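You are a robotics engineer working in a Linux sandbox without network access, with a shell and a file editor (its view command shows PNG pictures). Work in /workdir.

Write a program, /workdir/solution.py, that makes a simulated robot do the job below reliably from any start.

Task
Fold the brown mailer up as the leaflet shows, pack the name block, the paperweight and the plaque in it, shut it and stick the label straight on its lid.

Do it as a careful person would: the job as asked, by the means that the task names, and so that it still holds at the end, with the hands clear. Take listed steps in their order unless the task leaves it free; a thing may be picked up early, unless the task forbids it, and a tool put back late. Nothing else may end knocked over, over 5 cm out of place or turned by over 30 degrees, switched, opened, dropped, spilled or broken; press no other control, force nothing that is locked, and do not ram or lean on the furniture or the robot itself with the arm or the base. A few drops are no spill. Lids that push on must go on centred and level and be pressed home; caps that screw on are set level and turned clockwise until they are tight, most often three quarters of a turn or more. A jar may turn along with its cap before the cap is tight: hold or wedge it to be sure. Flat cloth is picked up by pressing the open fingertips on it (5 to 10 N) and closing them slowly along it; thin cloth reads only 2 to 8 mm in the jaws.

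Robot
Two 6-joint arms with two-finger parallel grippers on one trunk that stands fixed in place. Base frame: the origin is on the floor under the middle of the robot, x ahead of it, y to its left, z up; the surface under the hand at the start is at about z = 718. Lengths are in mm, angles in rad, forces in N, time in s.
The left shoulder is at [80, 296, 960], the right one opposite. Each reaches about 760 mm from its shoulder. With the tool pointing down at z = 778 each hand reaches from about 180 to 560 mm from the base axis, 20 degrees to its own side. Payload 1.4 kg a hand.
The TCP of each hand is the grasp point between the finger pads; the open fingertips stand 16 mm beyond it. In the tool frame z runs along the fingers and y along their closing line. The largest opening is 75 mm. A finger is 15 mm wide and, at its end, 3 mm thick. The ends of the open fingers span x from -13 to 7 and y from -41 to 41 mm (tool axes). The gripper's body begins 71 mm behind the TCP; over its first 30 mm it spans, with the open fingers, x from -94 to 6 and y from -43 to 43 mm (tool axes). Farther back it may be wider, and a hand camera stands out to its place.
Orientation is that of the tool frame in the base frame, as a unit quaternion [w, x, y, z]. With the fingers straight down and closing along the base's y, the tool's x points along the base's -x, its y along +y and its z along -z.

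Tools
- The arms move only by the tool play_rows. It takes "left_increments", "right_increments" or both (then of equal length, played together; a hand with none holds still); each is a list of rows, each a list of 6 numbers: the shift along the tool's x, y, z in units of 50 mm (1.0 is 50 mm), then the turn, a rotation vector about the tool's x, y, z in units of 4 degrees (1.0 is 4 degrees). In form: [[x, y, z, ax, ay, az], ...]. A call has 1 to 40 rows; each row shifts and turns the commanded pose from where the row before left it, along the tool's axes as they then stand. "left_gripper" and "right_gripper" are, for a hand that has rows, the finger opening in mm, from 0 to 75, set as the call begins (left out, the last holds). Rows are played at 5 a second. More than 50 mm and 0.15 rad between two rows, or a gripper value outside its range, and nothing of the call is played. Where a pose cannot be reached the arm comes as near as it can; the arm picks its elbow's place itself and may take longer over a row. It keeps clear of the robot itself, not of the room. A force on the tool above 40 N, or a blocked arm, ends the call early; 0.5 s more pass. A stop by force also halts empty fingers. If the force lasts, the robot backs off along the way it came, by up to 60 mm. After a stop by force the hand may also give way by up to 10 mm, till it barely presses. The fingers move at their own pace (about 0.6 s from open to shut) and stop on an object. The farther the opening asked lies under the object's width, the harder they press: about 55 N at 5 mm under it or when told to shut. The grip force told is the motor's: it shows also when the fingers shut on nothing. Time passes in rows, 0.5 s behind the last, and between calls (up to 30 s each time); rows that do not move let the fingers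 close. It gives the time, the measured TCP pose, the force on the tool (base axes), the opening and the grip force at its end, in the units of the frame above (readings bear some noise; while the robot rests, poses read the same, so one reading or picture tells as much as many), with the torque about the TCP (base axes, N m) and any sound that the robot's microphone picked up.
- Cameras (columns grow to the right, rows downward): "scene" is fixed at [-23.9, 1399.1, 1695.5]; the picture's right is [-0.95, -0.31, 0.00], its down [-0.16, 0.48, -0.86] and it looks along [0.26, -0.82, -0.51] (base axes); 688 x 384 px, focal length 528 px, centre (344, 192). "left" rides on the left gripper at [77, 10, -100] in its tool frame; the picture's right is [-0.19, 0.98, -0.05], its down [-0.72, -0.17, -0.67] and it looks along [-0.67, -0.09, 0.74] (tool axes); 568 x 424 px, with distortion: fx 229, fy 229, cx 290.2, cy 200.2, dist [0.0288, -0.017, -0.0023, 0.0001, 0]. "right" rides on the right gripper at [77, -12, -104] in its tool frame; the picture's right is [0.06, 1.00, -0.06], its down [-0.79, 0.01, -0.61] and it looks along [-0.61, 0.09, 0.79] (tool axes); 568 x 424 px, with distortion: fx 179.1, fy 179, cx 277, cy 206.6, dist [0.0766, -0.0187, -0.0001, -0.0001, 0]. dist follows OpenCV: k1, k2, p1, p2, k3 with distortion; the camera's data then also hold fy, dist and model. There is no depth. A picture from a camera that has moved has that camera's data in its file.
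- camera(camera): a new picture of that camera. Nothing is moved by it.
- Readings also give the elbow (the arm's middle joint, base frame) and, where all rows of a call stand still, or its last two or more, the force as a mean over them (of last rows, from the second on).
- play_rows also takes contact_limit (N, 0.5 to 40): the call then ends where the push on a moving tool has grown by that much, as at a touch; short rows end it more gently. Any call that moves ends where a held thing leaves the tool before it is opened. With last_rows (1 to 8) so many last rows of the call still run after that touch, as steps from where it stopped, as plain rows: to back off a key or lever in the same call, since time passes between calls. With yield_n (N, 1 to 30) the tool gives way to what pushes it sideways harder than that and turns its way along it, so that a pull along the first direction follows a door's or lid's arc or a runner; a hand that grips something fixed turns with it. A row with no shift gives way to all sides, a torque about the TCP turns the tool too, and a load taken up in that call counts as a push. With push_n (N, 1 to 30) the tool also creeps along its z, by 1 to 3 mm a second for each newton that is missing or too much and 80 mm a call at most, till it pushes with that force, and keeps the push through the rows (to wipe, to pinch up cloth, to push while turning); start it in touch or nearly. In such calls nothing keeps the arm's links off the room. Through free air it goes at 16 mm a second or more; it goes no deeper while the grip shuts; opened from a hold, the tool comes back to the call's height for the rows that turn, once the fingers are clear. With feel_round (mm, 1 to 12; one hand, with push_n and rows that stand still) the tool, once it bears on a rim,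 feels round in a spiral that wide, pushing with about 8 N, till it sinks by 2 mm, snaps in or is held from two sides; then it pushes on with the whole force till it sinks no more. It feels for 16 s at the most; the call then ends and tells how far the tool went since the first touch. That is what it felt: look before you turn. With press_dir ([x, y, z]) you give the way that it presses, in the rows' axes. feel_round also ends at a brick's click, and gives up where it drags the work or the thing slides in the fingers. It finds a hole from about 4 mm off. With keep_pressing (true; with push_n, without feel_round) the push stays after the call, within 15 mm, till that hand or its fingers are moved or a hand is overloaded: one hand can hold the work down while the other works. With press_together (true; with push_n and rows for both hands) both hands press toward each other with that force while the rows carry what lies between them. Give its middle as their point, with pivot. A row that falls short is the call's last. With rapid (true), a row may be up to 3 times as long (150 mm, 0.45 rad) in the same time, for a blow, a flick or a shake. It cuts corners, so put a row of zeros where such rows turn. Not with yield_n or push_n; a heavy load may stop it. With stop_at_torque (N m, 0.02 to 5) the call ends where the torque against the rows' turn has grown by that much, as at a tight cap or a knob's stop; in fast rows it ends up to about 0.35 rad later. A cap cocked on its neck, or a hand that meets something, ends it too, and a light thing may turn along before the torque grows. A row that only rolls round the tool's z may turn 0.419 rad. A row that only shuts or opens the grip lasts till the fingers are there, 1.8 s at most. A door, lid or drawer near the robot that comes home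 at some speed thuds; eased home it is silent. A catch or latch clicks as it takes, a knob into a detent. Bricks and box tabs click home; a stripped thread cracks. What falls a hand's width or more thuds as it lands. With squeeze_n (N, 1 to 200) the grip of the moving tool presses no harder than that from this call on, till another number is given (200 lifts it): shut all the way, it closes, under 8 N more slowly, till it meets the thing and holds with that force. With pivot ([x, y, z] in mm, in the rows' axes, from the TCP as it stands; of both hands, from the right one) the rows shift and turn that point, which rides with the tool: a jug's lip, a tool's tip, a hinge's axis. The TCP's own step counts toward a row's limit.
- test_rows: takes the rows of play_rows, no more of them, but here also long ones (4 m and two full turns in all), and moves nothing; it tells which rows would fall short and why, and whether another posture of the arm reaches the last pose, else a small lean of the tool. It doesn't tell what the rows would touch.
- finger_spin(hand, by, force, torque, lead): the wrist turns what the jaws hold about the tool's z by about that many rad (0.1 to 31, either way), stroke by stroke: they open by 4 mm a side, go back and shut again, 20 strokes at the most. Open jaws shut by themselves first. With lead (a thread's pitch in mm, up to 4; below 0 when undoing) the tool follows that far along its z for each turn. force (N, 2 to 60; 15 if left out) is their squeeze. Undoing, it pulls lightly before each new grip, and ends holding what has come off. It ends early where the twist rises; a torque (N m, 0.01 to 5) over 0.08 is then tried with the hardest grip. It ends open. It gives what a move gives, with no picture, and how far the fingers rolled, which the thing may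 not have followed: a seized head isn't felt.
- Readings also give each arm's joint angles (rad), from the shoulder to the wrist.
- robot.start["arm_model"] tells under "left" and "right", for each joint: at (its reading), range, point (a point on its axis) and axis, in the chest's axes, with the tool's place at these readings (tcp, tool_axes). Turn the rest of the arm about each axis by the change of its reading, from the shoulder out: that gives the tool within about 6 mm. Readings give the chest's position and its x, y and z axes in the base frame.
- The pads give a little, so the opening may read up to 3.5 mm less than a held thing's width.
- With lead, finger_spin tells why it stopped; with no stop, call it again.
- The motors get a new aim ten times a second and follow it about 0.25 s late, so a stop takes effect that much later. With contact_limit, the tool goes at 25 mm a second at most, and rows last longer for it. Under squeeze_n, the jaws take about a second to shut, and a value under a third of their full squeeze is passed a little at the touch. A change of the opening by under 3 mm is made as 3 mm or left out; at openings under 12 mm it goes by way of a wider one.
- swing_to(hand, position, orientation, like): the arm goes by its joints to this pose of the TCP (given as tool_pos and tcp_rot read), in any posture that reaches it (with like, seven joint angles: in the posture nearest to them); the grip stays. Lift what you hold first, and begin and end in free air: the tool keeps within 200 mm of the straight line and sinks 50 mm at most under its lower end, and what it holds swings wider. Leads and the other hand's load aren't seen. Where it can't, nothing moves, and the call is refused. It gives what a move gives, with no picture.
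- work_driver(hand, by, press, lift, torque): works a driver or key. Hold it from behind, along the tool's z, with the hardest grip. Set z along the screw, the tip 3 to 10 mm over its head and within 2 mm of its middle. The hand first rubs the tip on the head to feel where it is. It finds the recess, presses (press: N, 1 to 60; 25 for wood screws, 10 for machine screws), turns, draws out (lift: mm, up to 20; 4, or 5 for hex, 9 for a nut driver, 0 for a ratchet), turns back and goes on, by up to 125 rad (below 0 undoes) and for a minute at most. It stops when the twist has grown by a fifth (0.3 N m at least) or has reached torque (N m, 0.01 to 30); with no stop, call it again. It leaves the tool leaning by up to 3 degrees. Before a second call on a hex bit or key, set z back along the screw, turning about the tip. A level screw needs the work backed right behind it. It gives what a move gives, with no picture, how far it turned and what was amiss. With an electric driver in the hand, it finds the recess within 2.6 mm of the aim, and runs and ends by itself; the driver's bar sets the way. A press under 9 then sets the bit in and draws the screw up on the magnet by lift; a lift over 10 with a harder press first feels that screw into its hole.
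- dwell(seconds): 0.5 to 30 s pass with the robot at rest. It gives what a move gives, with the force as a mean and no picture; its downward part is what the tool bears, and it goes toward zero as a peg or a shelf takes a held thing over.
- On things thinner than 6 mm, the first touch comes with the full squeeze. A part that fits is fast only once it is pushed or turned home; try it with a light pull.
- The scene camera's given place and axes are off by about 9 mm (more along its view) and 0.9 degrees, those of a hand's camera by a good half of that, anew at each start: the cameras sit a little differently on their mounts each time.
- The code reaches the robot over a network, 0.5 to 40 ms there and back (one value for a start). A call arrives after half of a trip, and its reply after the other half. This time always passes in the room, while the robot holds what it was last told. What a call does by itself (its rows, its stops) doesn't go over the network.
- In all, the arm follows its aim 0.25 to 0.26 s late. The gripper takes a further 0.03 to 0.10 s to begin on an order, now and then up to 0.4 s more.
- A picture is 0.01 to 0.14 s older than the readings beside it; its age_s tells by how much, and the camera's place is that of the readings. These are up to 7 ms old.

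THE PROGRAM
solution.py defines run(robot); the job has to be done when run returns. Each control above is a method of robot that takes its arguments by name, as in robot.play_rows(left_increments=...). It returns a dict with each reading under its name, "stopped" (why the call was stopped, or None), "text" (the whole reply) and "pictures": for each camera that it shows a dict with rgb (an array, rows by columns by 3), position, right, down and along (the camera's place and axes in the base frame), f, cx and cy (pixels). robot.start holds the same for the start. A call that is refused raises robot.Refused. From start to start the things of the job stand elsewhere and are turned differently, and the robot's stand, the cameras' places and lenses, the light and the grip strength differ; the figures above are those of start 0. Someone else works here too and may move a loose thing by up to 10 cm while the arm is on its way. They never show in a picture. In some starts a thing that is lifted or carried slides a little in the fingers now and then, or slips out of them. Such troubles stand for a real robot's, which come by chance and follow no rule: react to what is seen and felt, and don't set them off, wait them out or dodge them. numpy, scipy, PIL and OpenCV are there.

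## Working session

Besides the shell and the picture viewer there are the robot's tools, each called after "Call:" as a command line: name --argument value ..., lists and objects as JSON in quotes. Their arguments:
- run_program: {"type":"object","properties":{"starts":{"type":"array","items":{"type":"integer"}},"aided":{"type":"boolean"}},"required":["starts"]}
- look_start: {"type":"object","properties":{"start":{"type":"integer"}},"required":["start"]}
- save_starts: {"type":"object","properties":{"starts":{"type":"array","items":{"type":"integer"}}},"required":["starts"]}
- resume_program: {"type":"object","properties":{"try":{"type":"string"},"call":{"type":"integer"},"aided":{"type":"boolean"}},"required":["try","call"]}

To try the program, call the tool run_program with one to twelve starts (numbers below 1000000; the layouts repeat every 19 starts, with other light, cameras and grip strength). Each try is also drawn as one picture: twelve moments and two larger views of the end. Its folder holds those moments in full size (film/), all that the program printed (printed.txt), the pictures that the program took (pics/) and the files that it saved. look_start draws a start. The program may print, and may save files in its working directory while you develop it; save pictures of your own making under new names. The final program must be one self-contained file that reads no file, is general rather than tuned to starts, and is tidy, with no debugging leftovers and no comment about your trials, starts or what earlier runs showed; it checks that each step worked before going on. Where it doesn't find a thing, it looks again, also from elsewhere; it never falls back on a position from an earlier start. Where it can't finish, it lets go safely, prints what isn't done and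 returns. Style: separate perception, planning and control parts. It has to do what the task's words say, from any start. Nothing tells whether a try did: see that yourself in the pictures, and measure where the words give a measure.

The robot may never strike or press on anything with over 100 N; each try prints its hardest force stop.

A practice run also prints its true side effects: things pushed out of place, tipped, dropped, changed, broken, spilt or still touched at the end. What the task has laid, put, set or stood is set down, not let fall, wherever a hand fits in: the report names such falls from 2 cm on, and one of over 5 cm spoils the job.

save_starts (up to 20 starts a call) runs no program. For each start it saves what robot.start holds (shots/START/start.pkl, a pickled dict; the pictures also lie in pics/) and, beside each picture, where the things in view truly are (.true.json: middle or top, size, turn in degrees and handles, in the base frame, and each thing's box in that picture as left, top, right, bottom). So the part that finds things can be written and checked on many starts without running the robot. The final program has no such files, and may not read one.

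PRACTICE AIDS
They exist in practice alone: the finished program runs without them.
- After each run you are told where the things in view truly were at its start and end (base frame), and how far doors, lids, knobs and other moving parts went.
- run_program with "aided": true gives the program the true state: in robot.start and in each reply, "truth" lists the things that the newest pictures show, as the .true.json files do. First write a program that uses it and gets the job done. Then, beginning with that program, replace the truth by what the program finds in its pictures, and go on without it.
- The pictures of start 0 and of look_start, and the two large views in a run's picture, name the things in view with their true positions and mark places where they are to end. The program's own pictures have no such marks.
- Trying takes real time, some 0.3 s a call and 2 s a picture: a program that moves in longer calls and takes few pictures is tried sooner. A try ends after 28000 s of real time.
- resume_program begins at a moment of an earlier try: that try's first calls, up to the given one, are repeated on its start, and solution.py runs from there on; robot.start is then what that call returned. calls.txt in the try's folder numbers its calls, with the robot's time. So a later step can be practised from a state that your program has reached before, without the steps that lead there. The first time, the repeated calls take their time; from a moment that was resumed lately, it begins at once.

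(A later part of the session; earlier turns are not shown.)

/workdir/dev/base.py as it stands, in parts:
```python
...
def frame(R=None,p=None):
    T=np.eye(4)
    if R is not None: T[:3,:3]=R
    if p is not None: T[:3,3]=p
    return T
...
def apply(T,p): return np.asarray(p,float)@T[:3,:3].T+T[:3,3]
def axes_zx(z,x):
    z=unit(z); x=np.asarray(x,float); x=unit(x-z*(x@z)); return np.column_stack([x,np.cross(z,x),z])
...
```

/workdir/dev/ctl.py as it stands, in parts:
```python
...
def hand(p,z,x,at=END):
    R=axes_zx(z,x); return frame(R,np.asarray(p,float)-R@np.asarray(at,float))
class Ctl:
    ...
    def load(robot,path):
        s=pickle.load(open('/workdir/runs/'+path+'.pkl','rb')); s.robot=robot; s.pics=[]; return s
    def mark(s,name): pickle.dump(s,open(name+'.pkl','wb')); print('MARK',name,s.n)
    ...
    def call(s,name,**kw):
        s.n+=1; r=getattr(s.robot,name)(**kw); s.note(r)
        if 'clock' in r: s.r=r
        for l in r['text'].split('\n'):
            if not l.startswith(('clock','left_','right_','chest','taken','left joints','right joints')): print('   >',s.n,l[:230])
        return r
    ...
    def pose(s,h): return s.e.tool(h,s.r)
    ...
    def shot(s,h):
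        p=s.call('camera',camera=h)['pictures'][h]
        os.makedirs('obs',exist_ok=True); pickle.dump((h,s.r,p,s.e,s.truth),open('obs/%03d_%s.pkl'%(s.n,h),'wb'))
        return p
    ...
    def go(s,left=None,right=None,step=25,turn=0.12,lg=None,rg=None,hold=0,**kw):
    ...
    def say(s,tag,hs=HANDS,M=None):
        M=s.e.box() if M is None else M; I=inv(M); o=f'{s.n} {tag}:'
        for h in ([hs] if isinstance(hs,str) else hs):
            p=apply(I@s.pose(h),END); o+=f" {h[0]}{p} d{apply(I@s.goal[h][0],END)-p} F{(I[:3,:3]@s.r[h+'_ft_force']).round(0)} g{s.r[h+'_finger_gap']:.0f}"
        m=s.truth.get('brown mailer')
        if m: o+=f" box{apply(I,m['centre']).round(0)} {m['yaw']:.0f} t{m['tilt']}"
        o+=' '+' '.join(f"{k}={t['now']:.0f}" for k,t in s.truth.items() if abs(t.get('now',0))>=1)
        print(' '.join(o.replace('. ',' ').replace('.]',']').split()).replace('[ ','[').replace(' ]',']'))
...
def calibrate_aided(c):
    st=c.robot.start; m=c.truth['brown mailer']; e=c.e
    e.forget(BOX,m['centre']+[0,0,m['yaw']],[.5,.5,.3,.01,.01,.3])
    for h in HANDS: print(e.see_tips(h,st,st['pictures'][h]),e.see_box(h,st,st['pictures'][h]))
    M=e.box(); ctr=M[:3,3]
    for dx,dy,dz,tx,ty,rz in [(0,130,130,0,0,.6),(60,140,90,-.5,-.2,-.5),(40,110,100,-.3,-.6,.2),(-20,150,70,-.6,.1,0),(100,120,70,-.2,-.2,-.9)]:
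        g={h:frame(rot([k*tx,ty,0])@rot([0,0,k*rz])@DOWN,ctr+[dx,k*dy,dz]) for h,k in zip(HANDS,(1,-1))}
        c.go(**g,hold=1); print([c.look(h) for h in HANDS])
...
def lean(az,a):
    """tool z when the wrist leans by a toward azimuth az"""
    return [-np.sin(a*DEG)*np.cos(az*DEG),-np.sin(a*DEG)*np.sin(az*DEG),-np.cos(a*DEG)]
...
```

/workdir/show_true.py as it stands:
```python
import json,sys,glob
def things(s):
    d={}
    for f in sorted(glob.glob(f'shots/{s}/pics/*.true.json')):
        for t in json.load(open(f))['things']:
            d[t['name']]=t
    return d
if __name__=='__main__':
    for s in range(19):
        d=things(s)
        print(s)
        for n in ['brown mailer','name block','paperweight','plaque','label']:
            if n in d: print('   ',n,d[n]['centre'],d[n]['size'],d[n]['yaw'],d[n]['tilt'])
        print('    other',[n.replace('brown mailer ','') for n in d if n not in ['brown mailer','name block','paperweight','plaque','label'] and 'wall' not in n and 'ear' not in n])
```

```bash
cd /workdir && python show_true.py | grep -v other | awk '{printf "%s",$0; if(/label/) print ""}' | sed 's/\.0//g; s/  */ /g; s/\[[0-9]*, [0-9]*, [0-9]*\] \(-\?[0-9.]*\) \([0-9.]*\)/y\1/g' | cut -c1-260; cat > solution.py <<'E'
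import sys,time; sys.path.insert(0,'/workdir/dev')
from ctl import *
def run(robot):
    c=Ctl(robot); calibrate_aided(c); c.mark('cal'); M=c.e.box(); Z=np.array([0,0,1.]); X=M[:3,:3].T@[-1,0,0]; X=[np.sign(X[0]),0,0]
    R=lambda p:M@hand(p,lean(90,20),X)
    c.go(right=[R([35,20,40]),R([35,20,6]),R([35,20,1.3]),(R([35,20,1.3]),-22*Z)],left=M@hand([35,-125,50],-Z,X),lg=0,rg=0); c.say('pin'); c.mark('pin')
    for pre,l0,l1,f1 in [(7,0,35,12),(10,0,45,12),(10,10,50,8)]:
        L=lambda p,a=l0:M@hand(p,lean(-90,a),X,[1,-2.5,16])
        c.go(left=[L([35,-114,20]),L([35,-111,6]),L([35,-110.5,0]),L([35,-110.5,-2])]); c.say('land','left')
        F=lambda f:M[:3,:3]@[0,pre*min(1,1.3-f/40),0]
        c.go(left=(L([35,-107.5,-2]),F(0)),hold=1); c.say('push')
        P=lambda f:(L([35,-53.5-54*np.cos(f*DEG)-1.5*np.sin(f*DEG),54*np.sin(f*DEG)-1.5],l0+(l1-l0)*min(1,f/f1)),F(f))
        c.go(left=[P(f) for f in np.linspace(0,36,10)[1:]]); c.say('f36')
        c.shot('left')
        if c.truth['front']['now']>15: break
        c.go(left=L([35,-118,40]))
    c.mark('a')
E
```

```text
0 brown mailer [348, 55, 719] y-104 name block [280, 279, 727] y-32 paperweight [506, 215, 726] y172 plaque [595, 267, 726] y-151 label [557, -175, 793] y-118
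1 brown mailer [268, 51, 714] y-99 name block [263, 327, 722] y-121 paperweight [461, 191, 721] y-138 plaque [355, 290, 721] y-44 label [353, -410, 788] y-89
2 brown mailer [346, 165, 723] y-51 name block [196, 552, 731] y126 paperweight [304, 385, 730] y-175 plaque [305, 564, 730] y176 label [355, -132, 797] y-42
3 brown mailer [435, -40, 731] y-28 name block [375, 213, 738] y95 paperweight [597, 316, 737] y-91 plaque [504, 346, 737] y166 label [477, -305, 805] y-62
4 brown mailer [338, 125, 726] y-86 name block [283, 359, 733] y-179 paperweight [490, 408, 732] y7 plaque [638, 377, 732] y-77 label [514, -128, 800] y-102
5 brown mailer [424, 35, 727] y-129 name block [550, 258, 735] y-27 paperweight [452, 266, 734] y74 plaque [660, 200, 734] y-131 label [504, -354, 801] y-87
6 brown mailer [243, -30, 719] y-91 name block [233, 241, 726] y-6 paperweight [455, 175, 725] y85 plaque [366, 205, 725] y28 label [338, -445, 792] y-71
7 brown mailer [394, 45, 721] y-142 name block [310, 250, 729] y92 paperweight [392, 348, 728] y-152 plaque [484, 423, 728] y45 label [491, -299, 795] y-91
8 brown mailer [458, 58, 726] y168 name block [267, 302, 733] y65 paperweight [361, 422, 732] y-68 plaque [478, 274, 732] y-171 label [549, -261, 800] y-78
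9 brown mailer [341, -165, 715] y79 name block [319, 81, 723] y-119 paperweight [553, -99, 722] y153 plaque [508, -57, 722] y48 label [108, -501, 789] y-112
10 brown mailer [321, -77, 727] y-104 name block [330, 171, 734] y-35 paperweight [588, -34, 733] y-159 plaque [451, 144, 733] y52 label [234, -475, 801] y-115
11 brown mailer [315, -92, 713] y-105 name block [281, 161, 721] y94 paperweight [530, 44, 720] y-143 plaque [645, 91, 720] y-23 label [280, -502, 787] y-77
12 brown mailer [511, 172, 722] y162 name block [329, 469, 729] y-57 paperweight [412, 360, 728] y90 plaque [491, 343, 728] y74 label [506, -257, 796] y-57
13 brown mailer [316, 127, 730] y-135 name block [207, 340, 738] y72 paperweight [376, 382, 737] y-75 plaque [269, 448, 737] y128 label [390, -197, 804] y-90
14 brown mailer [410, 15, 723] y-104 name block [585, 172, 730] y44 paperweight [419, 371, 729] y-82 plaque [430, 281, 729] y-94 label [569, -254, 797] y-50
15 brown mailer [473, -41, 729] y144 name block [279, 285, 736] y45 paperweight [367, 245, 735] y34 plaque [454, 275, 735] y29 label [497, -376, 803] y-52
16 brown mailer [401, -133, 714] y-79 name block [513, 178, 722] y-80 paperweight [637, 142, 721] y123 plaque [483, 74, 721] y59 label [480, -420, 788] y-111
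17 brown mailer [451, -50, 729] y-25 name block [403, 373, 737] y-93 paperweight [505, 316, 736] y33 plaque [351, 282, 736] y152 label [560, -261, 803] y-78
18 brown mailer [326, -6, 712] y-51 name block [236, 461, 720] y154 paperweight [545, 282, 719] y81 plaque [437, 247, 719] y-67 label [526, -283, 786] y-121
```

Call:
run_program --starts '[8]' --aided true

```text
start 8: the program ran to its end; ended at 42 s after 31 calls; force stops 0; side effects: prize box is still touched; picture: runs/022_start8/film.png
truly, at the start (base frame, mm): brown mailer middle [458.0, 58.0, 726.0], turned 168.0 degrees; name block middle [267.0, 302.0, 733.0], turned 65.0 degrees; brown mailer inside top [457.0, 54.0, 727.0], turned 168.0 degrees; paperweight middle [361.0, 422.0, 732.0], turned -68.0 degrees; plaque middle [478.0, 274.0, 732.0], turned -171.0 degrees; label middle [549.0, -261.0, 800.0], turned -78.0 degrees; brown mailer right lid wing middle [330.0, -80.0, 726.0], turned to 0.0 degrees (shut 90.0, open 0.0); brown mailer right back ear middle [335.0, 2.0, 726.0], turned to 0.0 degrees (shut 90.0, open 0.0); brown mailer lid middle [425.0, -99.0, 726.0], turned to -0.0 degrees (shut 90.0, open 0.0); brown mailer back wall middle [441.0, -21.0, 726.0], turned to -0.0 degrees (shut 90.0, open 0.0); brown mailer right front ear middle [368.0, 158.0, 726.0], turned to -0.0 degrees (shut 90.0, open 0.0); brown mailer tuck flap middle [410.0, -173.0, 726.0], turned to -0.0 degrees (shut 90.0, open 0.0); brown mailer right outer wall middle [344.0, 82.0, 726.0], turned to -0.0 degrees (shut 90.0, open 0.0); brown mailer right wall top middle [314.0, 88.0, 726.0], turned to 0.0 degrees (shut 90.0, open 0.0); brown mailer right inner wall middle [284.0, 94.0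, 726.0], turned to 0.0 degrees (shut 90.0, open 0.0); brown mailer left lid wing middle [520.0, -119.0, 726.0], turned to 0.0 degrees (shut 90.0, open 0.0)
truly, at the end (base frame, mm): brown mailer middle [458.0, 58.0, 726.0], turned 168.0 degrees; brown mailer inside top [457.0, 54.0, 727.0], turned 168.0 degrees; paperweight middle [361.0, 422.0, 732.0], turned -68.0 degrees; plaque middle [478.0, 274.0, 732.0], turned -171.0 degrees; label middle [549.0, -261.0, 800.0], turned -78.0 degrees; brown mailer back wall middle [441.0, -21.0, 726.0], turned to 0.0 degrees (shut 90.0, open 0.0); brown mailer front wall middle [474.0, 137.0, 727.0], turned to 2.8 degrees (shut 90.0, open 0.0); brown mailer right outer wall middle [344.0, 82.0, 726.0], turned to 0.0 degrees (shut 90.0, open 0.0); brown mailer right back ear middle [335.0, 2.0, 726.0], turned to 0.0 degrees (shut 90.0, open 0.0); brown mailer right front ear middle [368.0, 158.0, 727.0], turned to 0.0 degrees (shut 90.0, open 0.0); brown mailer right wall top middle [314.0, 88.0, 726.0], turned to -0.0 degrees (shut 90.0, open 0.0); brown mailer lid middle [425.0, -99.0, 726.0], turned to -0.0 degrees (shut 90.0, open 0.0); brown mailer right inner wall middle [284.0, 94.0, 726.0], turned to -0.0 degrees (shut 90.0, open 0.0); brown mailer right lid wing middle [330.0, -80.0, 726.0], turned to 0.0 degrees (shut 90.0, open 0.0); brown mailer left back ear middle [547.0, -42.0, 726.0], turned to 0.0 degrees (shut 90.0, open 0.0); brown mailer left outer wall middle [571.0, 35.0, 726.0], turned to 0.0 degrees (shut 90.0, open 0.0)
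truly, parts that move: brown mailer right lid wing turns from 90 (shut) to 0 (open) degrees: 0 at the start, 0 to 0 on the way, 0 at the end; brown mailer right back ear turns from 90 (shut) to 0 (open) degrees: 0 at the start, 0 to 0 on the way, 0 at the end; brown mailer lid turns from 90 (shut) to 0 (open) degrees: -0 at the start, -0 to -0 on the way, -0 at the end; brown mailer back wall turns from 90 (shut) to 0 (open) degrees: -0 at the start, -0 to -0 on the way, 0 at the end; brown mailer right front ear turns from 90 (shut) to 0 (open) degrees: -0 at the start, -0 to -0 on the way, 0 at the end; brown mailer tuck flap turns from 90 (shut) to 0 (open) degrees: -0 at the start, -0 to -0 on the way, -0 at the end; brown mailer right outer wall turns from 90 (shut) to 0 (open) degrees: -0 at the start, -0 to -0 on the way, 0 at the end; brown mailer right wall top turns from 90 (shut) to 0 (open) degrees: 0 at the start, 0 to 0 on the way, -0 at the end
2 165
2 183
[91, 117]
[146, 133]
[82, 94]
[160, 122]
[98, 97]
MARK cal 15
16 pin: l[33.4 -124.4 49.3] d[1.6 -0.6 0.7] F[-2 -0 0] g0 r[36.7 24.6 -2.9] d[-1.7 -4.6 4.2] F[1 2 24] g0 box[-0 -0 0] 168 t0
MARK pin 16
17 land: l[35.2 -112.3 0.3] d[-0.2 -0.7 -2.3] F[1 1 1] g0 box[-0 -0 0] 168 t0
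18 push: l[34.8 -106.8 -0.1] d[0.2 -3.2 -1.9] F[4 -6 2] g0 r[36.9 24.4 -2.9] d[-1.9 -4.4 4.2] F[0 1 23] g0 box[-0 -0 0] 168 t0
19 f36: l[36 -94.7 29.9] d[-1 -5.4 -1.1] F[-2 -1 -3] g0 r[37.2 24.2 -2.9] d[-2.2 -4.2 4.2] F[1 2 23] g0 box[-0 -0 0] 168 t0 front=1
22 land: l[34.3 -112.3 -0.5] d[0.7 -0.7 -1.5] F[0 -0 1] g0 box[-0 -0 0] 168 t0 front=1
23 push: l[34.1 -106.1 -0.9] d[0.9 -3.9 -1.1] F[4 -9 2] g0 r[37.4 24.3 -2.9] d[-2.4 -4.3 4.2] F[-0 0 22] g0 box[-0 -0 0] 168 t0
24 f36: l[36.2 -95.5 28.7] d[-1.2 -4.4 -0.2] F[0 -0 -1] g0 r[37.4 24.1 -2.8] d[-2.4 -4.1 4.1] F[0 1 23] g0 box[-0 -0 0] 168 t0
27 land: l[34.9 -112.8 -0.5] d[0.1 -0.1 -2] F[2 -2 5] g0 box[-0 -0 0] 168 t0
28 push: l[35.8 -105.6 -0.3] d[-0.8 -4.4 -2.1] F[1 -8 5] g0 r[37.5 24.1 -2.8] d[-2.5 -4.1 4.1] F[-0 -0 22] g0 box[-0 -0 0] 168 t0
29 f36: l[35.2 -92.9 31.1] d[-0.2 -6.7 -2.8] F[-2 -1 -2] g0 r[37.5 24 -2.8] d[-2.5 -4 4.1] F[0 2 23] g0 box[-0 -0 0] 168 t0 front=3
MARK a 31
```

```bash
cd /workdir && cat > solution.py <<'E'
import sys,time; sys.path.insert(0,'/workdir/dev')
from ctl import *
def run(robot):
    c=Ctl.load(robot,'022_start8/pin'); M=c.e.box(); Z=np.array([0,0,1.]); X=[1,0,0]; Y=M[:3,1]
    def st(tag):
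        p=apply(inv(M)@c.pose('left'),at); a=c.truth['front']['now']; F=M[:3,:3].T@c.r['left_ft_force']
        print(tag,p[1:],'edge z %.1f'%(54*np.sin(a*DEG)),'a',a,F[1:].round(0))
    for pre,l0,g in [(10,0,0),(10,20,0),(10,20,75)]:
        at=[1,g/2 if g else -2.5,16]
        L=lambda p,a=l0:M@hand(p,lean(-90,a),X,at)
        c.go(left=[L([35,-114,20]),L([35,-111,6]),L([35,-110.5,0]),(L([35,-110.5,-1.5]),-6*Z)],lg=g); st('land')
        c.go(left=(L([35,-107.5,-1.5]),pre*Y-5*Z),hold=1); st('push')
        for z in (0,3,6,9,12,15,19,24):
            c.go(left=(L([35,-53.5-np.sqrt(54**2-z*z),z-1.5]),pre*Y)); st(z)
            if z>4 and c.truth['front']['now']<z/4: break
        c.go(left=L([35,-118,40]))
E
```

```text
(no output)
```

Call:
resume_program --try "022_start8" --call 16 --aided true

```text
start 8: the program ran to its end; ended at 42 s after 26 calls; force stops 0; side effects: prize box is still touched; picture: runs/023_start8/film.png
truly, at the start (base frame, mm): brown mailer middle [458.0, 58.0, 726.0], turned 168.0 degrees; name block middle [267.0, 302.0, 733.0], turned 65.0 degrees; brown mailer inside top [457.0, 54.0, 727.0], turned 168.0 degrees; paperweight middle [361.0, 422.0, 732.0], turned -68.0 degrees; plaque middle [478.0, 274.0, 732.0], turned -171.0 degrees; label middle [549.0, -261.0, 800.0], turned -78.0 degrees; brown mailer right lid wing middle [330.0, -80.0, 726.0], turned to 0.0 degrees (shut 90.0, open 0.0); brown mailer right back ear middle [335.0, 2.0, 726.0], turned to 0.0 degrees (shut 90.0, open 0.0); brown mailer lid middle [425.0, -99.0, 726.0], turned to -0.0 degrees (shut 90.0, open 0.0); brown mailer back wall middle [441.0, -21.0, 726.0], turned to -0.0 degrees (shut 90.0, open 0.0); brown mailer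 right front ear middle [368.0, 158.0, 726.0], turned to -0.0 degrees (shut 90.0, open 0.0); brown mailer tuck flap middle [410.0, -173.0, 726.0], turned to -0.0 degrees (shut 90.0, open 0.0); brown mailer right outer wall middle [344.0, 82.0, 726.0], turned to -0.0 degrees (shut 90.0, open 0.0); brown mailer right wall top middle [314.0, 88.0, 726.0], turned to 0.0 degrees (shut 90.0, open 0.0); brown mailer right inner wall middle [284.0, 94.0, 726.0], turned to 0.0 degrees (shut 90.0, open 0.0); brown mailer left lid wing middle [520.0, -119.0, 726.0], turned to 0.0 degrees (shut 90.0, open 0.0)
truly, at the end (base frame, mm): brown mailer middle [458.0, 58.0, 726.0], turned 168.0 degrees; name block middle [267.0, 302.0, 733.0], turned 65.0 degrees; brown mailer inside top [457.0, 54.0, 727.0], turned 168.0 degrees; paperweight middle [361.0, 422.0, 732.0], turned -68.0 degrees; plaque middle [478.0, 274.0, 732.0], turned -171.0 degrees; label middle [549.0, -261.0, 800.0], turned -78.0 degrees; brown mailer back wall middle [441.0, -21.0, 726.0], turned to 0.0 degrees (shut 90.0, open 0.0); brown mailer front wall middle [474.0, 137.0, 728.0], turned to 3.7 degrees (shut 90.0, open 0.0); brown mailer right outer wall middle [344.0, 82.0, 726.0], turned to 0.0 degrees (shut 90.0, open 0.0); brown mailer right back ear middle [335.0, 2.0, 726.0], turned to 0.0 degrees (shut 90.0, open 0.0); brown mailer right front ear middle [368.0, 158.0, 727.0], turned to 0.0 degrees (shut 90.0, open 0.0); brown mailer right wall top middle [314.0, 88.0, 726.0], turned to -0.0 degrees (shut 90.0, open 0.0); brown mailer lid middle [425.0, -99.0, 726.0], turned to -0.0 degrees (shut 90.0, open 0.0); brown mailer right inner wall middle [284.0, 94.0, 726.0], turned to -0.0 degrees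 (shut 90.0, open 0.0); brown mailer right lid wing middle [330.0, -80.0, 726.0], turned to 0.0 degrees (shut 90.0, open 0.0); brown mailer left back ear middle [547.0, -42.0, 726.0], turned to 0.0 degrees (shut 90.0, open 0.0)
truly, parts that move: brown mailer right lid wing turns from 90 (shut) to 0 (open) degrees: 0 at the start, 0 to 0 on the way, 0 at the end; brown mailer right back ear turns from 90 (shut) to 0 (open) degrees: 0 at the start, 0 to 0 on the way, 0 at the end; brown mailer lid turns from 90 (shut) to 0 (open) degrees: -0 at the start, -0 to -0 on the way, -0 at the end; brown mailer back wall turns from 90 (shut) to 0 (open) degrees: -0 at the start, -0 to -0 on the way, 0 at the end; brown mailer right front ear turns from 90 (shut) to 0 (open) degrees: -0 at the start, -0 to -0 on the way, 0 at the end; brown mailer tuck flap turns from 90 (shut) to 0 (open) degrees: -0 at the start, -0 to -0 on the way, -0 at the end; brown mailer right outer wall turns from 90 (shut) to 0 (open) degrees: -0 at the start, -0 to -0 on the way, 0 at the end; brown mailer right wall top turns from 90 (shut) to 0 (open) degrees: 0 at the start, 0 to 0 on the way, -0 at the end
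land [-110.4   -1.1] edge z 0.0 a 0.0 [-0.  5.]
push [-103.6   -1. ] edge z -0.0 a -0.0 [-9.  7.]
0 [-103.7   -0.2] edge z 0.2 a 0.2 [-9.  1.]
3 [-103.7    0.9] edge z 0.8 a 0.9 [-8. -1.]
6 [-103.3    2.4] edge z 1.9 a 2.0 [-9. -2.]
9 [-103.1    4.8] edge z 4.1 a 4.4 [-8. -3.]
12 [-102.9    7.6] edge z 6.8 a 7.2 [-8. -3.]
15 [-79.4  14.4] edge z 0.3 a 0.3 [ 1. -2.]
land [-111.    -0.6] edge z 0.3 a 0.3 [-2. 13.]
push [-102.7    0.4] edge z 0.1 a 0.1 [-10.  10.]
0 [-102.7    1.2] edge z 0.2 a 0.2 [-9.  4.]
3 [-103.1    1.7] edge z 0.2 a 0.2 [-7. -0.]
6 [-103.1    3.7] edge z 1.1 a 1.2 [-7. -1.]
land [-111.1   -0.8] edge z 1.2 a 1.3 [-0. 11.]
push [-103.6   -0.2] edge z 1.1 a 1.2 [-9.  8.]
0 [-103.2    0.3] edge z 1.2 a 1.3 [-8.  3.]
3 [-103.5    1.1] edge z 1.2 a 1.3 [-8.  1.]
6 [-103.4    2.5] edge z 1.7 a 1.8 [-8. -3.]
9 [-103.2    4.7] edge z 4.0 a 4.3 [-8. -2.]
12 [-102.9    8.3] edge z 7.1 a 7.6 [-7. -4.]
15 [-102.7   10.1] edge z 9.4 a 10.0 [-8. -3.]
19 [-102.3   12.9] edge z 12.0 a 12.8 [-7. -5.]
24 [-100.3   19.3] edge z 18.1 a 19.6 [-8. -4.]
```

```bash
cd /workdir && cat > solution.py <<'E'
import sys,time; sys.path.insert(0,'/workdir/dev')
from ctl import *
def run(robot):
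    c=Ctl.load(robot,'022_start8/pin'); M=c.e.box(); Z=np.array([0,0,1.]); X=[1,0,0]; Y=M[:3,1]
    g=36; at=[1,g/2,16]; pre=10
    L=lambda p,a=15:M@hand(p,lean(-90,a),X,at)
    c.go(left=[L([35,-114,20]),L([35,-111,6]),L([35,-110.5,0]),(L([35,-110.5,-1.5]),-4*Z)],lg=g); c.say('land','left')
    c.go(left=(L([35,-107.5,-1.5]),pre*Y-3*Z),hold=1); c.say('push','left')
    pt=lambda f,r=54:[35,-53.5-r*np.cos(f*DEG)-1.5*np.sin(f*DEG),r*np.sin(f*DEG)-1.5*np.cos(f*DEG)]
    nrm=lambda f:Y*np.sin(f*DEG)+Z*np.cos(f*DEG); rad=lambda f:-Y*np.cos(f*DEG)+Z*np.sin(f*DEG)
    P=lambda f:(L(pt(f),np.interp(f,[3,25],[15,42])),2.5*nrm(f)-rad(f)*np.interp(f,[20,40],[pre,4]))
    c.go(left=[P(f) for f in np.linspace(0,40,11)[1:]]); c.say('f40')
    c.shot('left'); c.shot('right')
    if c.truth['front']['now']<15: return
    Q=lambda f:(L(pt(f,44),np.interp(f,[40,90,140],[42,30,25])),2.5*nrm(f))
    for fs in ([50,60,70],[80,90,100],[110,120,130],[140],[148]):
        c.go(left=[Q(f) for f in fs]); c.say('f%d'%fs[-1])
    c.call('dwell',seconds=3)
    c.go(left=[L(pt(f,44),np.interp(f,[40,90,140],[42,30,25])) for f in range(140,49,-15)]); c.say('off')
    c.mark('a')
E
```

```text
(no output)
```

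Call:
resume_program --try "022_start8" --call 16 --aided true

```text
start 8: the program ran to its end; ended at 24 s after 5 calls; force stops 0; side effects: prize box is still touched; picture: runs/024_start8/film.png
truly, at the start (base frame, mm): brown mailer middle [458.0, 58.0, 726.0], turned 168.0 degrees; name block middle [267.0, 302.0, 733.0], turned 65.0 degrees; brown mailer inside top [457.0, 54.0, 727.0], turned 168.0 degrees; paperweight middle [361.0, 422.0, 732.0], turned -68.0 degrees; plaque middle [478.0, 274.0, 732.0], turned -171.0 degrees; label middle [549.0, -261.0, 800.0], turned -78.0 degrees; brown mailer right lid wing middle [330.0, -80.0, 726.0], turned to 0.0 degrees (shut 90.0, open 0.0); brown mailer right back ear middle [335.0, 2.0, 726.0], turned to 0.0 degrees (shut 90.0, open 0.0); brown mailer lid middle [425.0, -99.0, 726.0], turned to -0.0 degrees (shut 90.0, open 0.0); brown mailer back wall middle [441.0, -21.0, 726.0], turned to -0.0 degrees (shut 90.0, open 0.0); brown mailer right front ear middle [368.0, 158.0, 726.0], turned to -0.0 degrees (shut 90.0, open 0.0); brown mailer tuck flap middle [410.0, -173.0, 726.0], turned to -0.0 degrees (shut 90.0, open 0.0); brown mailer right outer wall middle [344.0, 82.0, 726.0], turned to -0.0 degrees (shut 90.0, open 0.0); brown mailer right wall top middle [314.0, 88.0, 726.0], turned to 0.0 degrees (shut 90.0, open 0.0); brown mailer right inner wall middle [284.0, 94.0, 726.0], turned to 0.0 degrees (shut 90.0, open 0.0); brown mailer left lid wing middle [520.0, -119.0, 726.0], turned to 0.0 degrees (shut 90.0, open 0.0)
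truly, at the end (base frame, mm): brown mailer middle [458.0, 58.0, 726.0], turned 168.0 degrees; brown mailer inside top [457.0, 54.0, 727.0], turned 168.0 degrees; paperweight middle [361.0, 422.0, 732.0], turned -68.0 degrees; plaque middle [478.0, 274.0, 732.0], turned -171.0 degrees; label middle [549.0, -261.0, 800.0], turned -78.0 degrees; brown mailer back wall middle [441.0, -21.0, 726.0], turned to 0.0 degrees (shut 90.0, open 0.0); brown mailer front wall middle [474.0, 137.0, 726.0], turned to 0.2 degrees (shut 90.0, open 0.0); brown mailer right outer wall middle [344.0, 82.0, 726.0], turned to 0.0 degrees (shut 90.0, open 0.0); brown mailer right back ear middle [335.0, 2.0, 726.0], turned to 0.0 degrees (shut 90.0, open 0.0); brown mailer right front ear middle [368.0, 158.0, 726.0], turned to 0.0 degrees (shut 90.0, open 0.0); brown mailer right wall top middle [314.0, 88.0, 726.0], turned to -0.0 degrees (shut 90.0, open 0.0); brown mailer lid middle [425.0, -99.0, 726.0], turned to -0.0 degrees (shut 90.0, open 0.0); brown mailer right inner wall middle [284.0, 94.0, 726.0], turned to -0.0 degrees (shut 90.0, open 0.0); brown mailer right lid wing middle [330.0, -80.0, 726.0], turned to 0.0 degrees (shut 90.0, open 0.0); brown mailer left back ear middle [547.0, -42.0, 726.0], turned to 0.0 degrees (shut 90.0, open 0.0); brown mailer left outer wall middle [571.0, 35.0, 726.0], turned to 0.0 degrees (shut 90.0, open 0.0)
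truly, parts that move: brown mailer right lid wing turns from 90 (shut) to 0 (open) degrees: 0 at the start, 0 to 0 on the way, 0 at the end; brown mailer right back ear turns from 90 (shut) to 0 (open) degrees: 0 at the start, 0 to 0 on the way, 0 at the end; brown mailer lid turns from 90 (shut) to 0 (open) degrees: -0 at the start, -0 to -0 on the way, -0 at the end; brown mailer back wall turns from 90 (shut) to 0 (open) degrees: -0 at the start, -0 to -0 on the way, 0 at the end; brown mailer right front ear turns from 90 (shut) to 0 (open) degrees: -0 at the start, -0 to -0 on the way, 0 at the end; brown mailer tuck flap turns from 90 (shut) to 0 (open) degrees: -0 at the start, -0 to -0 on the way, -0 at the end; brown mailer right outer wall turns from 90 (shut) to 0 (open) degrees: -0 at the start, -0 to -0 on the way, 0 at the end; brown mailer right wall top turns from 90 (shut) to 0 (open) degrees: 0 at the start, 0 to 0 on the way, -0 at the end
17 land: l[35.5 -94.9 4.2] d[-0.5 1.7 -1.1] F[-5 -1 7] g36 box[-0 -0 0] 168 t0
18 push: l[36.1 -86.1 5.2] d[-1.1 -4 -2] F[-0 -8 5] g36 box[-0 -0 0] 168 t0
19 f40: l[36.3 -75 48.9] d[-1.3 -7.4 -3.3] F[-2 -1 -0] g36 r[37.1 24.1 -2.8] d[-2.1 -4.1 4.1] F[1 1 23] g0 box[-0 -0 0] 168 t0
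```

```bash
cd /workdir && cat > solution.py <<'E'
import sys,time; sys.path.insert(0,'/workdir/dev')
from ctl import *
def run(robot):
    c=Ctl.load(robot,'022_start8/pin'); M=c.e.box(); Z=np.array([0,0,1.]); X=[1,0,0]; Y=M[:3,1]
    R=lambda p,a=20:M@hand(p,lean(90,a),X)
    c.go(right=[R([35,20,1.3]),R([35,20,20])],left=M@hand([-30,-135,40],-Z,X))
    c.go(right=[R([70,-85,20],45),R([70,-85,1.3],45),(R([70,-85,1.3],45),-22*Z)]); c.say('pin')
    x=-25; pre=10
    for l0,g,yaw,pitch in [(0,16,0,0),(7,16,0,0),(15,16,0,0),(30,16,0,0),(3,0,0,0),(12,0,0,0),(25,0,0,0),(10,16,25,0),(10,16,-25,0),(10,16,0,20),(10,16,0,-15)]:
        at=[1,g/2 if g else -2.5,16]
        def L(p):
            Rm=rot([0,0,yaw*DEG])@rot([0,pitch*DEG,0])@axes_zx(lean(-90,l0),X); return M@frame(Rm,p-Rm@at)
        tip=lambda:apply(inv(M)@c.pose('left'),at); F=lambda:(M[:3,:3].T@c.r['left_ft_force'])
        c.go(left=[L([x,-118,15]),L([x,-114,6]),L([x,-113,0]),(L([x,-112,-1.5]),-3*Z),(L([x,-107.5,-1.5]),pre*Y-4*Z)],lg=g,hold=1)
        p0=tip(); o=f'{(l0,g,yaw,pitch)} {p0[1:]} {F()[1:].round(0)} |'
        for f in (0,2,4,6,8,10):
            c.go(left=(L([x,-107.5,-1.5]),pre*Y+f*Z)); p=tip()
            if p[1]>p0[1]+6: o+=' slip at %d'%f; break
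            o+=' %.1f/%.0f'%(p[2]-p0[2],F()[2])
        print(o,c.truth['front']['now'])
        c.go(left=L([x,-112,15]))
    c.say('end')
E
```

```text
(no output)
```

Call:
resume_program --try "022_start8" --call 16 --aided true

```text
start 8: the program crashed; ended at 80 s after 51 calls; force stops 0; side effects: prize box front is still touched; picture: runs/025_start8/film.png
truly, at the start (base frame, mm): brown mailer middle [458.0, 58.0, 726.0], turned 168.0 degrees; name block middle [267.0, 302.0, 733.0], turned 65.0 degrees; brown mailer inside top [457.0, 54.0, 727.0], turned 168.0 degrees; paperweight middle [361.0, 422.0, 732.0], turned -68.0 degrees; plaque middle [478.0, 274.0, 732.0], turned -171.0 degrees; label middle [549.0, -261.0, 800.0], turned -78.0 degrees; brown mailer right lid wing middle [330.0, -80.0, 726.0], turned to 0.0 degrees (shut 90.0, open 0.0); brown mailer right back ear middle [335.0, 2.0, 726.0], turned to 0.0 degrees (shut 90.0, open 0.0); brown mailer lid middle [425.0, -99.0, 726.0], turned to -0.0 degrees (shut 90.0, open 0.0); brown mailer back wall middle [441.0, -21.0, 726.0], turned to -0.0 degrees (shut 90.0, open 0.0); brown mailer right front ear middle [368.0, 158.0, 726.0], turned to -0.0 degrees (shut 90.0, open 0.0); brown mailer tuck flap middle [410.0, -173.0, 726.0], turned to -0.0 degrees (shut 90.0, open 0.0); brown mailer right outer wall middle [344.0, 82.0, 726.0], turned to -0.0 degrees (shut 90.0, open 0.0); brown mailer right wall top middle [314.0, 88.0, 726.0], turned to 0.0 degrees (shut 90.0, open 0.0); brown mailer right inner wall middle [284.0, 94.0, 726.0], turned to 0.0 degrees (shut 90.0, open 0.0); brown mailer left lid wing middle [520.0, -119.0, 726.0], turned to 0.0 degrees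 (shut 90.0, open 0.0)
truly, at the end (base frame, mm): brown mailer middle [447.0, 53.0, 726.0], turned 162.0 degrees; brown mailer inside top [446.0, 49.0, 727.0], turned 162.0 degrees; paperweight middle [361.0, 422.0, 732.0], turned -68.0 degrees; plaque middle [478.0, 274.0, 732.0], turned -171.0 degrees; label middle [549.0, -261.0, 800.0], turned -78.0 degrees; brown mailer right front ear middle [368.0, 161.0, 726.0], turned to 0.1 degrees (shut 90.0, open 0.0); brown mailer front wall middle [472.0, 130.0, 726.0], turned to -0.0 degrees (shut 90.0, open 0.0); brown mailer right outer wall middle [337.0, 88.0, 726.0], turned to 0.0 degrees (shut 90.0, open 0.0); brown mailer left front ear middle [575.0, 96.0, 726.0], turned to 0.0 degrees (shut 90.0, open 0.0); brown mailer right wall top middle [307.0, 97.0, 726.0], turned to -0.0 degrees (shut 90.0, open 0.0); brown mailer right inner wall middle [278.0, 106.0, 726.0], turned to -0.0 degrees (shut 90.0, open 0.0); brown mailer right back ear middle [320.0, 10.0, 726.0], turned to 0.0 degrees (shut 90.0, open 0.0); brown mailer left outer wall middle [558.0, 18.0, 726.0], turned to 0.0 degrees (shut 90.0, open 0.0); brown mailer back wall middle [423.0, -25.0, 726.0], turned to -0.0 degrees (shut 90.0, open 0.0); brown mailer left wall top middle [587.0, 8.0, 726.0], turned to 0.0 degrees (shut 90.0, open 0.0); brown mailer left inner wall middle [616.0, -1.0, 726.0], turned to 0.0 degrees (shut 90.0, open 0.0)
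truly, parts that move: brown mailer right lid wing turns from 90 (shut) to 0 (open) degrees: 0 at the start, 0 to 0 on the way, 0 at the end; brown mailer right back ear turns from 90 (shut) to 0 (open) degrees: 0 at the start, 0 to 0 on the way, 0 at the end; brown mailer lid turns from 90 (shut) to 0 (open) degrees: -0 at the start, -0 to -0 on the way, -0 at the end; brown mailer back wall turns from 90 (shut) to 0 (open) degrees: -0 at the start, -0 to -0 on the way, -0 at the end; brown mailer right front ear turns from 90 (shut) to 0 (open) degrees: -0 at the start, -0 to 0.1 on the way, 0.1 at the end; brown mailer tuck flap turns from 90 (shut) to 0 (open) degrees: -0 at the start, -0 to -0 on the way, -0 at the end; brown mailer right outer wall turns from 90 (shut) to 0 (open) degrees: -0 at the start, -0 to -0 on the way, 0 at the end; brown mailer right wall top turns from 90 (shut) to 0 (open) degrees: 0 at the start, 0 to 0 on the way, -0 at the end
18 pin: l[-30.7 -133.1 40.7] d[0.7 -1.9 -0.7] F[5 0 1] g0 r[74.8 -80.6 -5.3] d[-4.8 -4.4 6.6] F[1 4 23] g0 box[-0 -0 0] 168 t0
   HANDS near 1 6 8
   HANDS near 2 0 1
(0, 16, 0, 0) [-102.2   -0.1] [-8.  9.] | slip at 0 -0.0
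   HANDS near 8 0 2
(7, 16, 0, 0) [-101.1   -1.3] [-7.  5.] | 1.4/2 slip at 2 -0.0
(15, 16, 0, 0) [-99.   -1.1] [-6.  4.] | 0.8/0 slip at 2 -0.0
(30, 16, 0, 0) [-98.8   0.1] [-5.  4.] | 1.2/0 1.5/-0 slip at 4 -0.0
(3, 0, 0, 0) [-98.1  -1.7] [-6.  5.] | 1.0/3 1.3/-2 1.6/-2 slip at 6 -0.0
(12, 0, 0, 0) [-96.9  -0.6] [-6.  5.] | 0.6/-0 slip at 2 -0.0
(25, 0, 0, 0) [-95.2   3.2] [-2.  3.] | slip at 0 -0.0
(10, 16, 25, 0) [-99.   -0.8] [-6.  3.] | 1.2/-1 slip at 2 -0.0
(10, 16, -25, 0) [-98.   -1.2] [-7.  6.] | 1.6/-2 1.5/-0 1.8/-2 2.1/-2 slip at 8 -0.0
(10, 16, 0, 20) [-95.1   1.2] [-5.  9.] | 0.9/3 1.4/1 1.4/1 2.3/-1 slip at 8 -0.0
   UNREACHABLE left 19.8 [0.24, 1.66, 0.03, 1.54, 1.35, 0.07]
   > 66 left hand out of reach, approached as far as the arm can: row 6 (row 6: the arm can't take that pose from this posture; short by 2.0 mm and 0.087 rad)
   UNREACHABLE left 22.1 [0.24, 1.63, 0.1, 1.54, 1.36, 0.07]
   > 67 left hand out of reach, approached as far as the arm can: row 1 (row 1: the arm can't take that pose from this posture; short by 10.0 mm and 0.035 rad)
Traceback (most recent call last):
  File "solution.py", line 17, in run
    c.go(left=(L([x,-107.5,-1.5]),pre*Y+f*Z)); p=tip()
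    ~~~~^^^^^^^^^^^^^^^^^^^^^^^^^^^^^^^^^^^^^
  File "/workdir/dev/ctl.py", line 81, in go
    if s.fails>1: raise RuntimeError('stopped')
                  ^^^^^^^^^^^^^^^^^^^^^^^^^^^^^
RuntimeError: stopped
```

```bash
cd /workdir && cat > solution.py <<'E'
import sys,time; sys.path.insert(0,'/workdir/dev')
from ctl import *
def run(robot):
    c=Ctl.load(robot,'006_start0/cal'); M=c.e.box(); Z=np.array([0,0,1.]); X=[0,-1,0]; Y=M[:3,0]
    R=lambda p,a=15:M@hand(p,lean(0,a),X)
    c.go(right=[R([0,0,30]),R([0,0,5]),R([0,0,1.3]),(R([0,0,1.3]),-25*Z)],left=M@hand([-215,0,40],-Z,X),rg=0); c.say('pin')
    def h():
        a=np.cumsum([c.truth[n]['now'] for n in ('outerL','topL','innerL')]); return np.sin(a*DEG)@[55,7,52]
    for l0,g,yaw,pre in [(3,0,0,6),(12,0,0,6),(3,0,20,6),(3,0,-20,6),(5,30,0,6),(15,30,0,6),(10,30,25,6),(10,30,-25,6),(3,0,0,3),(10,30,0,3),(-5,0,0,6),(25,30,0,4)]:
        at=[1,g/2 if g else -2.5,16]
        def L(p,a=l0):
            Rm=rot([0,-a*DEG,0])@rot([0,0,yaw*DEG])@axes_zx(-Z,X); return M@frame(Rm,p-Rm@at)
        tip=lambda:apply(inv(M)@c.pose('left'),at)[::2]; F=lambda:(M[:3,:3].T@c.r['left_ft_force'])[::2].round(0)
        o=f'{(l0,g,yaw,pre)} h{h():.1f}'
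        c.go(left=[L([-212,0,15]),L([-208,0,6]),L([-207,0,0]),(L([-206,0,-1.5]),-3*Z),(L([-202,0,-1.5]),(pre+2)*Y-3*Z)],lg=g,hold=1)
        o+=f' {tip()} {F()} h{h():.1f} |'
        c.go(left=[(L([-202,0,z]),pre*Y+Z) for z in (0,4,8)]); o+=f' {tip()} h{h():.1f} |'
        if h()>3:
            for a in (20,35,50):
                c.go(left=(L([-202,0,8],max(a,l0)),pre*.7*Y+Z)); o+=f' {tip()} h{h():.1f}'
                if h()<3: break
        print(o.replace('  ',' '))
        c.go(left=L([-218,0,12],30))
    c.say('end')
E
```

```text
(no output)
```

Call:
resume_program --try "006_start0" --call 15 --aided true

```text
start 0: the program ran to its end; ended at 116 s after 73 calls; force stops 0; side effects: prize box is still touched; picture: runs/026_start0/film.png
truly, at the start (base frame, mm): brown mailer middle [348.0, 55.0, 719.0], turned -104.0 degrees; name block middle [280.0, 279.0, 727.0], turned -32.0 degrees; brown mailer inside top [352.0, 54.0, 721.0], turned -104.0 degrees; paperweight middle [506.0, 215.0, 726.0], turned 172.0 degrees; plaque middle [595.0, 267.0, 726.0], turned -151.0 degrees; label middle [557.0, -175.0, 793.0], turned -118.0 degrees; brown mailer left front ear middle [298.0, 179.0, 719.0], turned to -0.0 degrees (shut 90.0, open 0.0); brown mailer left inner wall middle [392.0, 226.0, 719.0], turned to 0.0 degrees (shut 90.0, open 0.0); brown mailer left wall top middle [385.0, 197.0, 719.0], turned to 0.0 degrees (shut 90.0, open 0.0); brown mailer left outer wall middle [377.0, 167.0, 719.0], turned to -0.0 degrees (shut 90.0, open 0.0); brown mailer right front ear middle [244.0, -30.0, 719.0], turned to -0.0 degrees (shut 90.0, open 0.0); brown mailer right outer wall middle [319.0, -58.0, 719.0], turned to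 -0.0 degrees (shut 90.0, open 0.0); brown mailer right wall top middle [312.0, -88.0, 719.0], turned to 0.0 degrees (shut 90.0, open 0.0); brown mailer right inner wall middle [304.0, -117.0, 719.0], turned to 0.0 degrees (shut 90.0, open 0.0); brown mailer front wall middle [270.0, 75.0, 719.0], turned to 0.0 degrees (shut 90.0, open 0.0); brown mailer right back ear middle [398.0, -70.0, 719.0], turned to 0.0 degrees (shut 90.0, open 0.0)
truly, at the end (base frame, mm): brown mailer middle [348.0, 55.0, 719.0], turned -104.0 degrees; name block middle [280.0, 279.0, 727.0], turned -32.0 degrees; brown mailer inside top [352.0, 54.0, 721.0], turned -104.0 degrees; paperweight middle [506.0, 215.0, 726.0], turned 172.0 degrees; plaque middle [595.0, 267.0, 726.0], turned -151.0 degrees; label middle [557.0, -175.0, 793.0], turned -118.0 degrees; brown mailer left inner wall middle [392.0, 226.0, 721.0], turned to 1.2 degrees (shut 90.0, open 0.0); brown mailer left wall top middle [384.0, 197.0, 719.0], turned to 1.0 degrees (shut 90.0, open 0.0); brown mailer back wall middle [427.0, 34.0, 719.0], turned to 0.0 degrees (shut 90.0, open 0.0); brown mailer front wall middle [270.0, 75.0, 719.0], turned to 0.0 degrees (shut 90.0, open 0.0); brown mailer left outer wall middle [377.0, 167.0, 719.0], turned to 0.1 degrees (shut 90.0, open 0.0); brown mailer right outer wall middle [319.0, -58.0, 719.0], turned to 0.0 degrees (shut 90.0, open 0.0); brown mailer right back ear middle [398.0, -70.0, 719.0], turned to 0.0 degrees (shut 90.0, open 0.0); brown mailer right front ear middle [244.0, -31.0, 719.0], turned to 0.0 degrees (shut 90.0, open 0.0); brown mailer left front ear middle [298.0, 179.0, 719.0], turned to 0.0 degrees (shut 90.0, open 0.0); brown mailer left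 back ear middle [452.0, 140.0, 719.0], turned to 0.0 degrees (shut 90.0, open 0.0)
truly, parts that move: brown mailer left front ear turns from 90 (shut) to 0 (open) degrees: -0 at the start, -0 to -0 on the way, 0 at the end; brown mailer left inner wall turns from 90 (shut) to 0 (open) degrees: 0 at the start, 0 to 2.9 on the way, 1.2 at the end; brown mailer left wall top turns from 90 (shut) to 0 (open) degrees: 0 at the start, 0 to 3.3 on the way, 1 at the end; brown mailer left outer wall turns from 90 (shut) to 0 (open) degrees: -0 at the start, -0 to 6.9 on the way, 0.1 at the end; brown mailer right front ear turns from 90 (shut) to 0 (open) degrees: -0 at the start, -0 to -0 on the way, 0 at the end; brown mailer right outer wall turns from 90 (shut) to 0 (open) degrees: -0 at the start, -0 to -0 on the way, 0 at the end; brown mailer right wall top turns from 90 (shut) to 0 (open) degrees: 0 at the start, 0 to 0 on the way, 0 at the end; brown mailer right inner wall turns from 90 (shut) to 0 (open) degrees: 0 at the start, 0 to 0 on the way, 0 at the end
16 pin: l[-215.4 1.4 40.5] d[0.4 -1.4 -0.5] F[-0 -0 1] g75 r[5.6 -0.8 -4] d[-5.6 0.8 5.3] F[4 -0 27] g0 box[0 -0 0] -104 t0
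(3, 0, 0, 6) h0.0 [-198.3  -1. ] [-7. 4.] h0.0 | [-198.3  6.1] h6.3 | [-198.5  10.6] h11.0 [-198.6  11.3] h11.2 [-194.6  15.4] h2.7
(12, 0, 0, 6) h2.7 [-198.  -0.1] [-6. 1.] h2.1 | [-198.3  6.9] h8.6 | [-198.4  9.9] h12.0 [-198.3  10.9] h12.6 [-198.5  12.4] h14.0
(3, 0, 20, 6) h2.1 [-199.3  -0.9] [-8. 5.] h1.9 | [-200.1  7. ] h9.4 | [-199.5  10.3] h13.3 [-197.9  12.5] h17.4 [-197.2  14. ] h18.2
(3, 0, -20, 6) h1.8 [-201.1  -1.2] [-8. 4.] h1.7 | [-201.1  7.8] h9.3 | [-200.   9.5] h13.0 [-199.  11.3] h15.6 [-198.3  12.7] h17.1
(5, 30, 0, 6) h1.8 [-197.9  -1. ] [-7. 3.] h0.1 | [-198.6  6.5] h6.8 | [-199.2  10.3] h11.0 [-199.1  9.2] h9.9 [-195.8  15.2] h3.0
(15, 30, 0, 6) h3.0 [-197.8  -0.5] [-8. 6.] h3.0 | [-198.3  6.3] h8.8 | [-198.2  10. ] h13.3 [-197.6  11.4] h14.7 [-196.3  13.6] h17.3
(10, 30, 25, 6) h1.9 [-200.1  -0.3] [-8. 8.] h1.8 | [-200.4  7.6] h8.7 | [-200.7  9. ] h11.2 [-198.6  10.3] h15.4 [-197.2  13.3] h19.5
(10, 30, -25, 6) h1.8 [-201.3  -0.6] [-7. 5.] h1.8 | [-201.4  6.9] h8.5 | [-201.6  10.5] h13.0 [-199.2  10.7] h16.4 [-198.1  11.7] h17.7
(3, 0, 0, 3) h2.0 [-199.2  -0.8] [-5. 2.] h1.8 | [-199.4  7.7] h9.6 | [-198.9  10.2] h12.3 [-199.8  11.1] h12.1 [-200.6  12.2] h13.0
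(10, 30, 0, 3) h2.6 [-200.2  -1. ] [-5. 5.] h2.6 | [-199.2  9.1] h11.6 | [-199.4  9.9] h13.0 [-199.2  10.6] h13.2 [-199.8  11.4] h13.4
(-5, 0, 0, 6) h2.6 [-199.2  -1.3] [-6. 2.] h2.6 | [-199.8  6. ] h9.2 | [-198.  10.3] h13.6 [-197.4  12.3] h15.2 [-197.6  14.2] h16.9
(25, 30, 0, 4) h2.0 [-198.9  -0.1] [-7. 7.] h1.8 | [-199.   6.3] h7.1 | [-199.6  7.5] h8.8 [-199.  11.3] h13.0 [-198.4  12.7] h15.6
88 end: l[-204 -1 19.4] d[-1 1 0.1] F[-2 4 -3] g30 r[5.2 -1.1 -3.7] d[-5.2 1.1 5] F[2 1 26] g0 box[0 -0 0] -104 t0 innerL=1 topL=1
```

```bash
cd /workdir && cat > solution.py <<'E'
import sys,time; sys.path.insert(0,'/workdir/dev')
from ctl import *
import io,contextlib
def run(robot):
    c=Ctl(robot)
    with contextlib.redirect_stdout(io.StringIO()): calibrate_aided(c)
    M=c.e.box(); Z=np.array([0,0,1.]); X=[1,0,0]; Y=M[:3,1]
    R=lambda p:M@hand(p,lean(90,20),X)
    c.go(right=[R([35,20,40]),R([35,20,6]),R([35,20,1.3]),(R([35,20,1.3]),-22*Z)],left=M@hand([35,-125,50],-Z,X),lg=0,rg=0)
    g=36; at=[1,g/2,16]; pre=9
    L=lambda p,a=18:M@hand(p,lean(-90,a),X,at)
    def st(tag):
        p=apply(inv(M)@c.pose('left'),at); F=M[:3,:3].T@c.r['left_ft_force']
        print(tag,p[1:],'a',c.truth['front']['now'],F[1:].round(0),end='; ')
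    pt=lambda f,r=54:[35,-53.5-r*np.cos(f*DEG)-1.5*np.sin(f*DEG),r*np.sin(f*DEG)-1.5*np.cos(f*DEG)]
    nrm=lambda f:Y*np.sin(f*DEG)+Z*np.cos(f*DEG); rad=lambda f:-Y*np.cos(f*DEG)+Z*np.sin(f*DEG)
    c.go(left=[L([35,-114,20]),L([35,-112,6])],lg=g)
    for f in (5,10,17,25):
        c.go(left=[L([35,-111,0]),(L([35,-110.5,-1.5]),-3*Z),(L([35,-107.5,-1.5]),pre*Y-3*Z)],hold=1); st('push')
        c.go(left=[(L(pt(a)),pre*Y+min(2.5,a/4)*Z) for a in np.linspace(0,f,4)[1:]]); st('up')
        c.go(left=[(L(pt(f*.6)),pre*.6*Y),(L(pt(f*.3)),2*Y),L(pt(f*.3,58))]); st('off'); print()
    c.go(left=[L([35,-111,0]),(L([35,-110.5,-1.5]),-1*Z),(L([35,-107.5,-1.5]),6*Y)]); st('push')
    P=lambda f:(L(pt(f),np.interp(f,[3,25],[18,42])),2.5*nrm(f)-rad(f)*np.interp(f,[20,40],[6,3]))
    c.go(left=[P(f) for f in np.linspace(0,40,9)[1:]]); c.say('f40')
    if c.truth['front']['now']<15: return
    Q=lambda f:(L(pt(f,44),np.interp(f,[40,90,140],[42,30,25])),2.5*nrm(f))
    for fs in ([50,60,70,80,90,100],[110,120,130],[140],[148]):
        c.go(left=[Q(f) for f in fs]); c.say('f%d'%fs[-1],'left')
    c.call('dwell',seconds=3)
    c.go(left=[L(pt(f,44),np.interp(f,[40,90,140],[42,30,25])) for f in range(140,49,-15)]); c.say('off')
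    c.mark('a')
E
```

```text
(no output)
```

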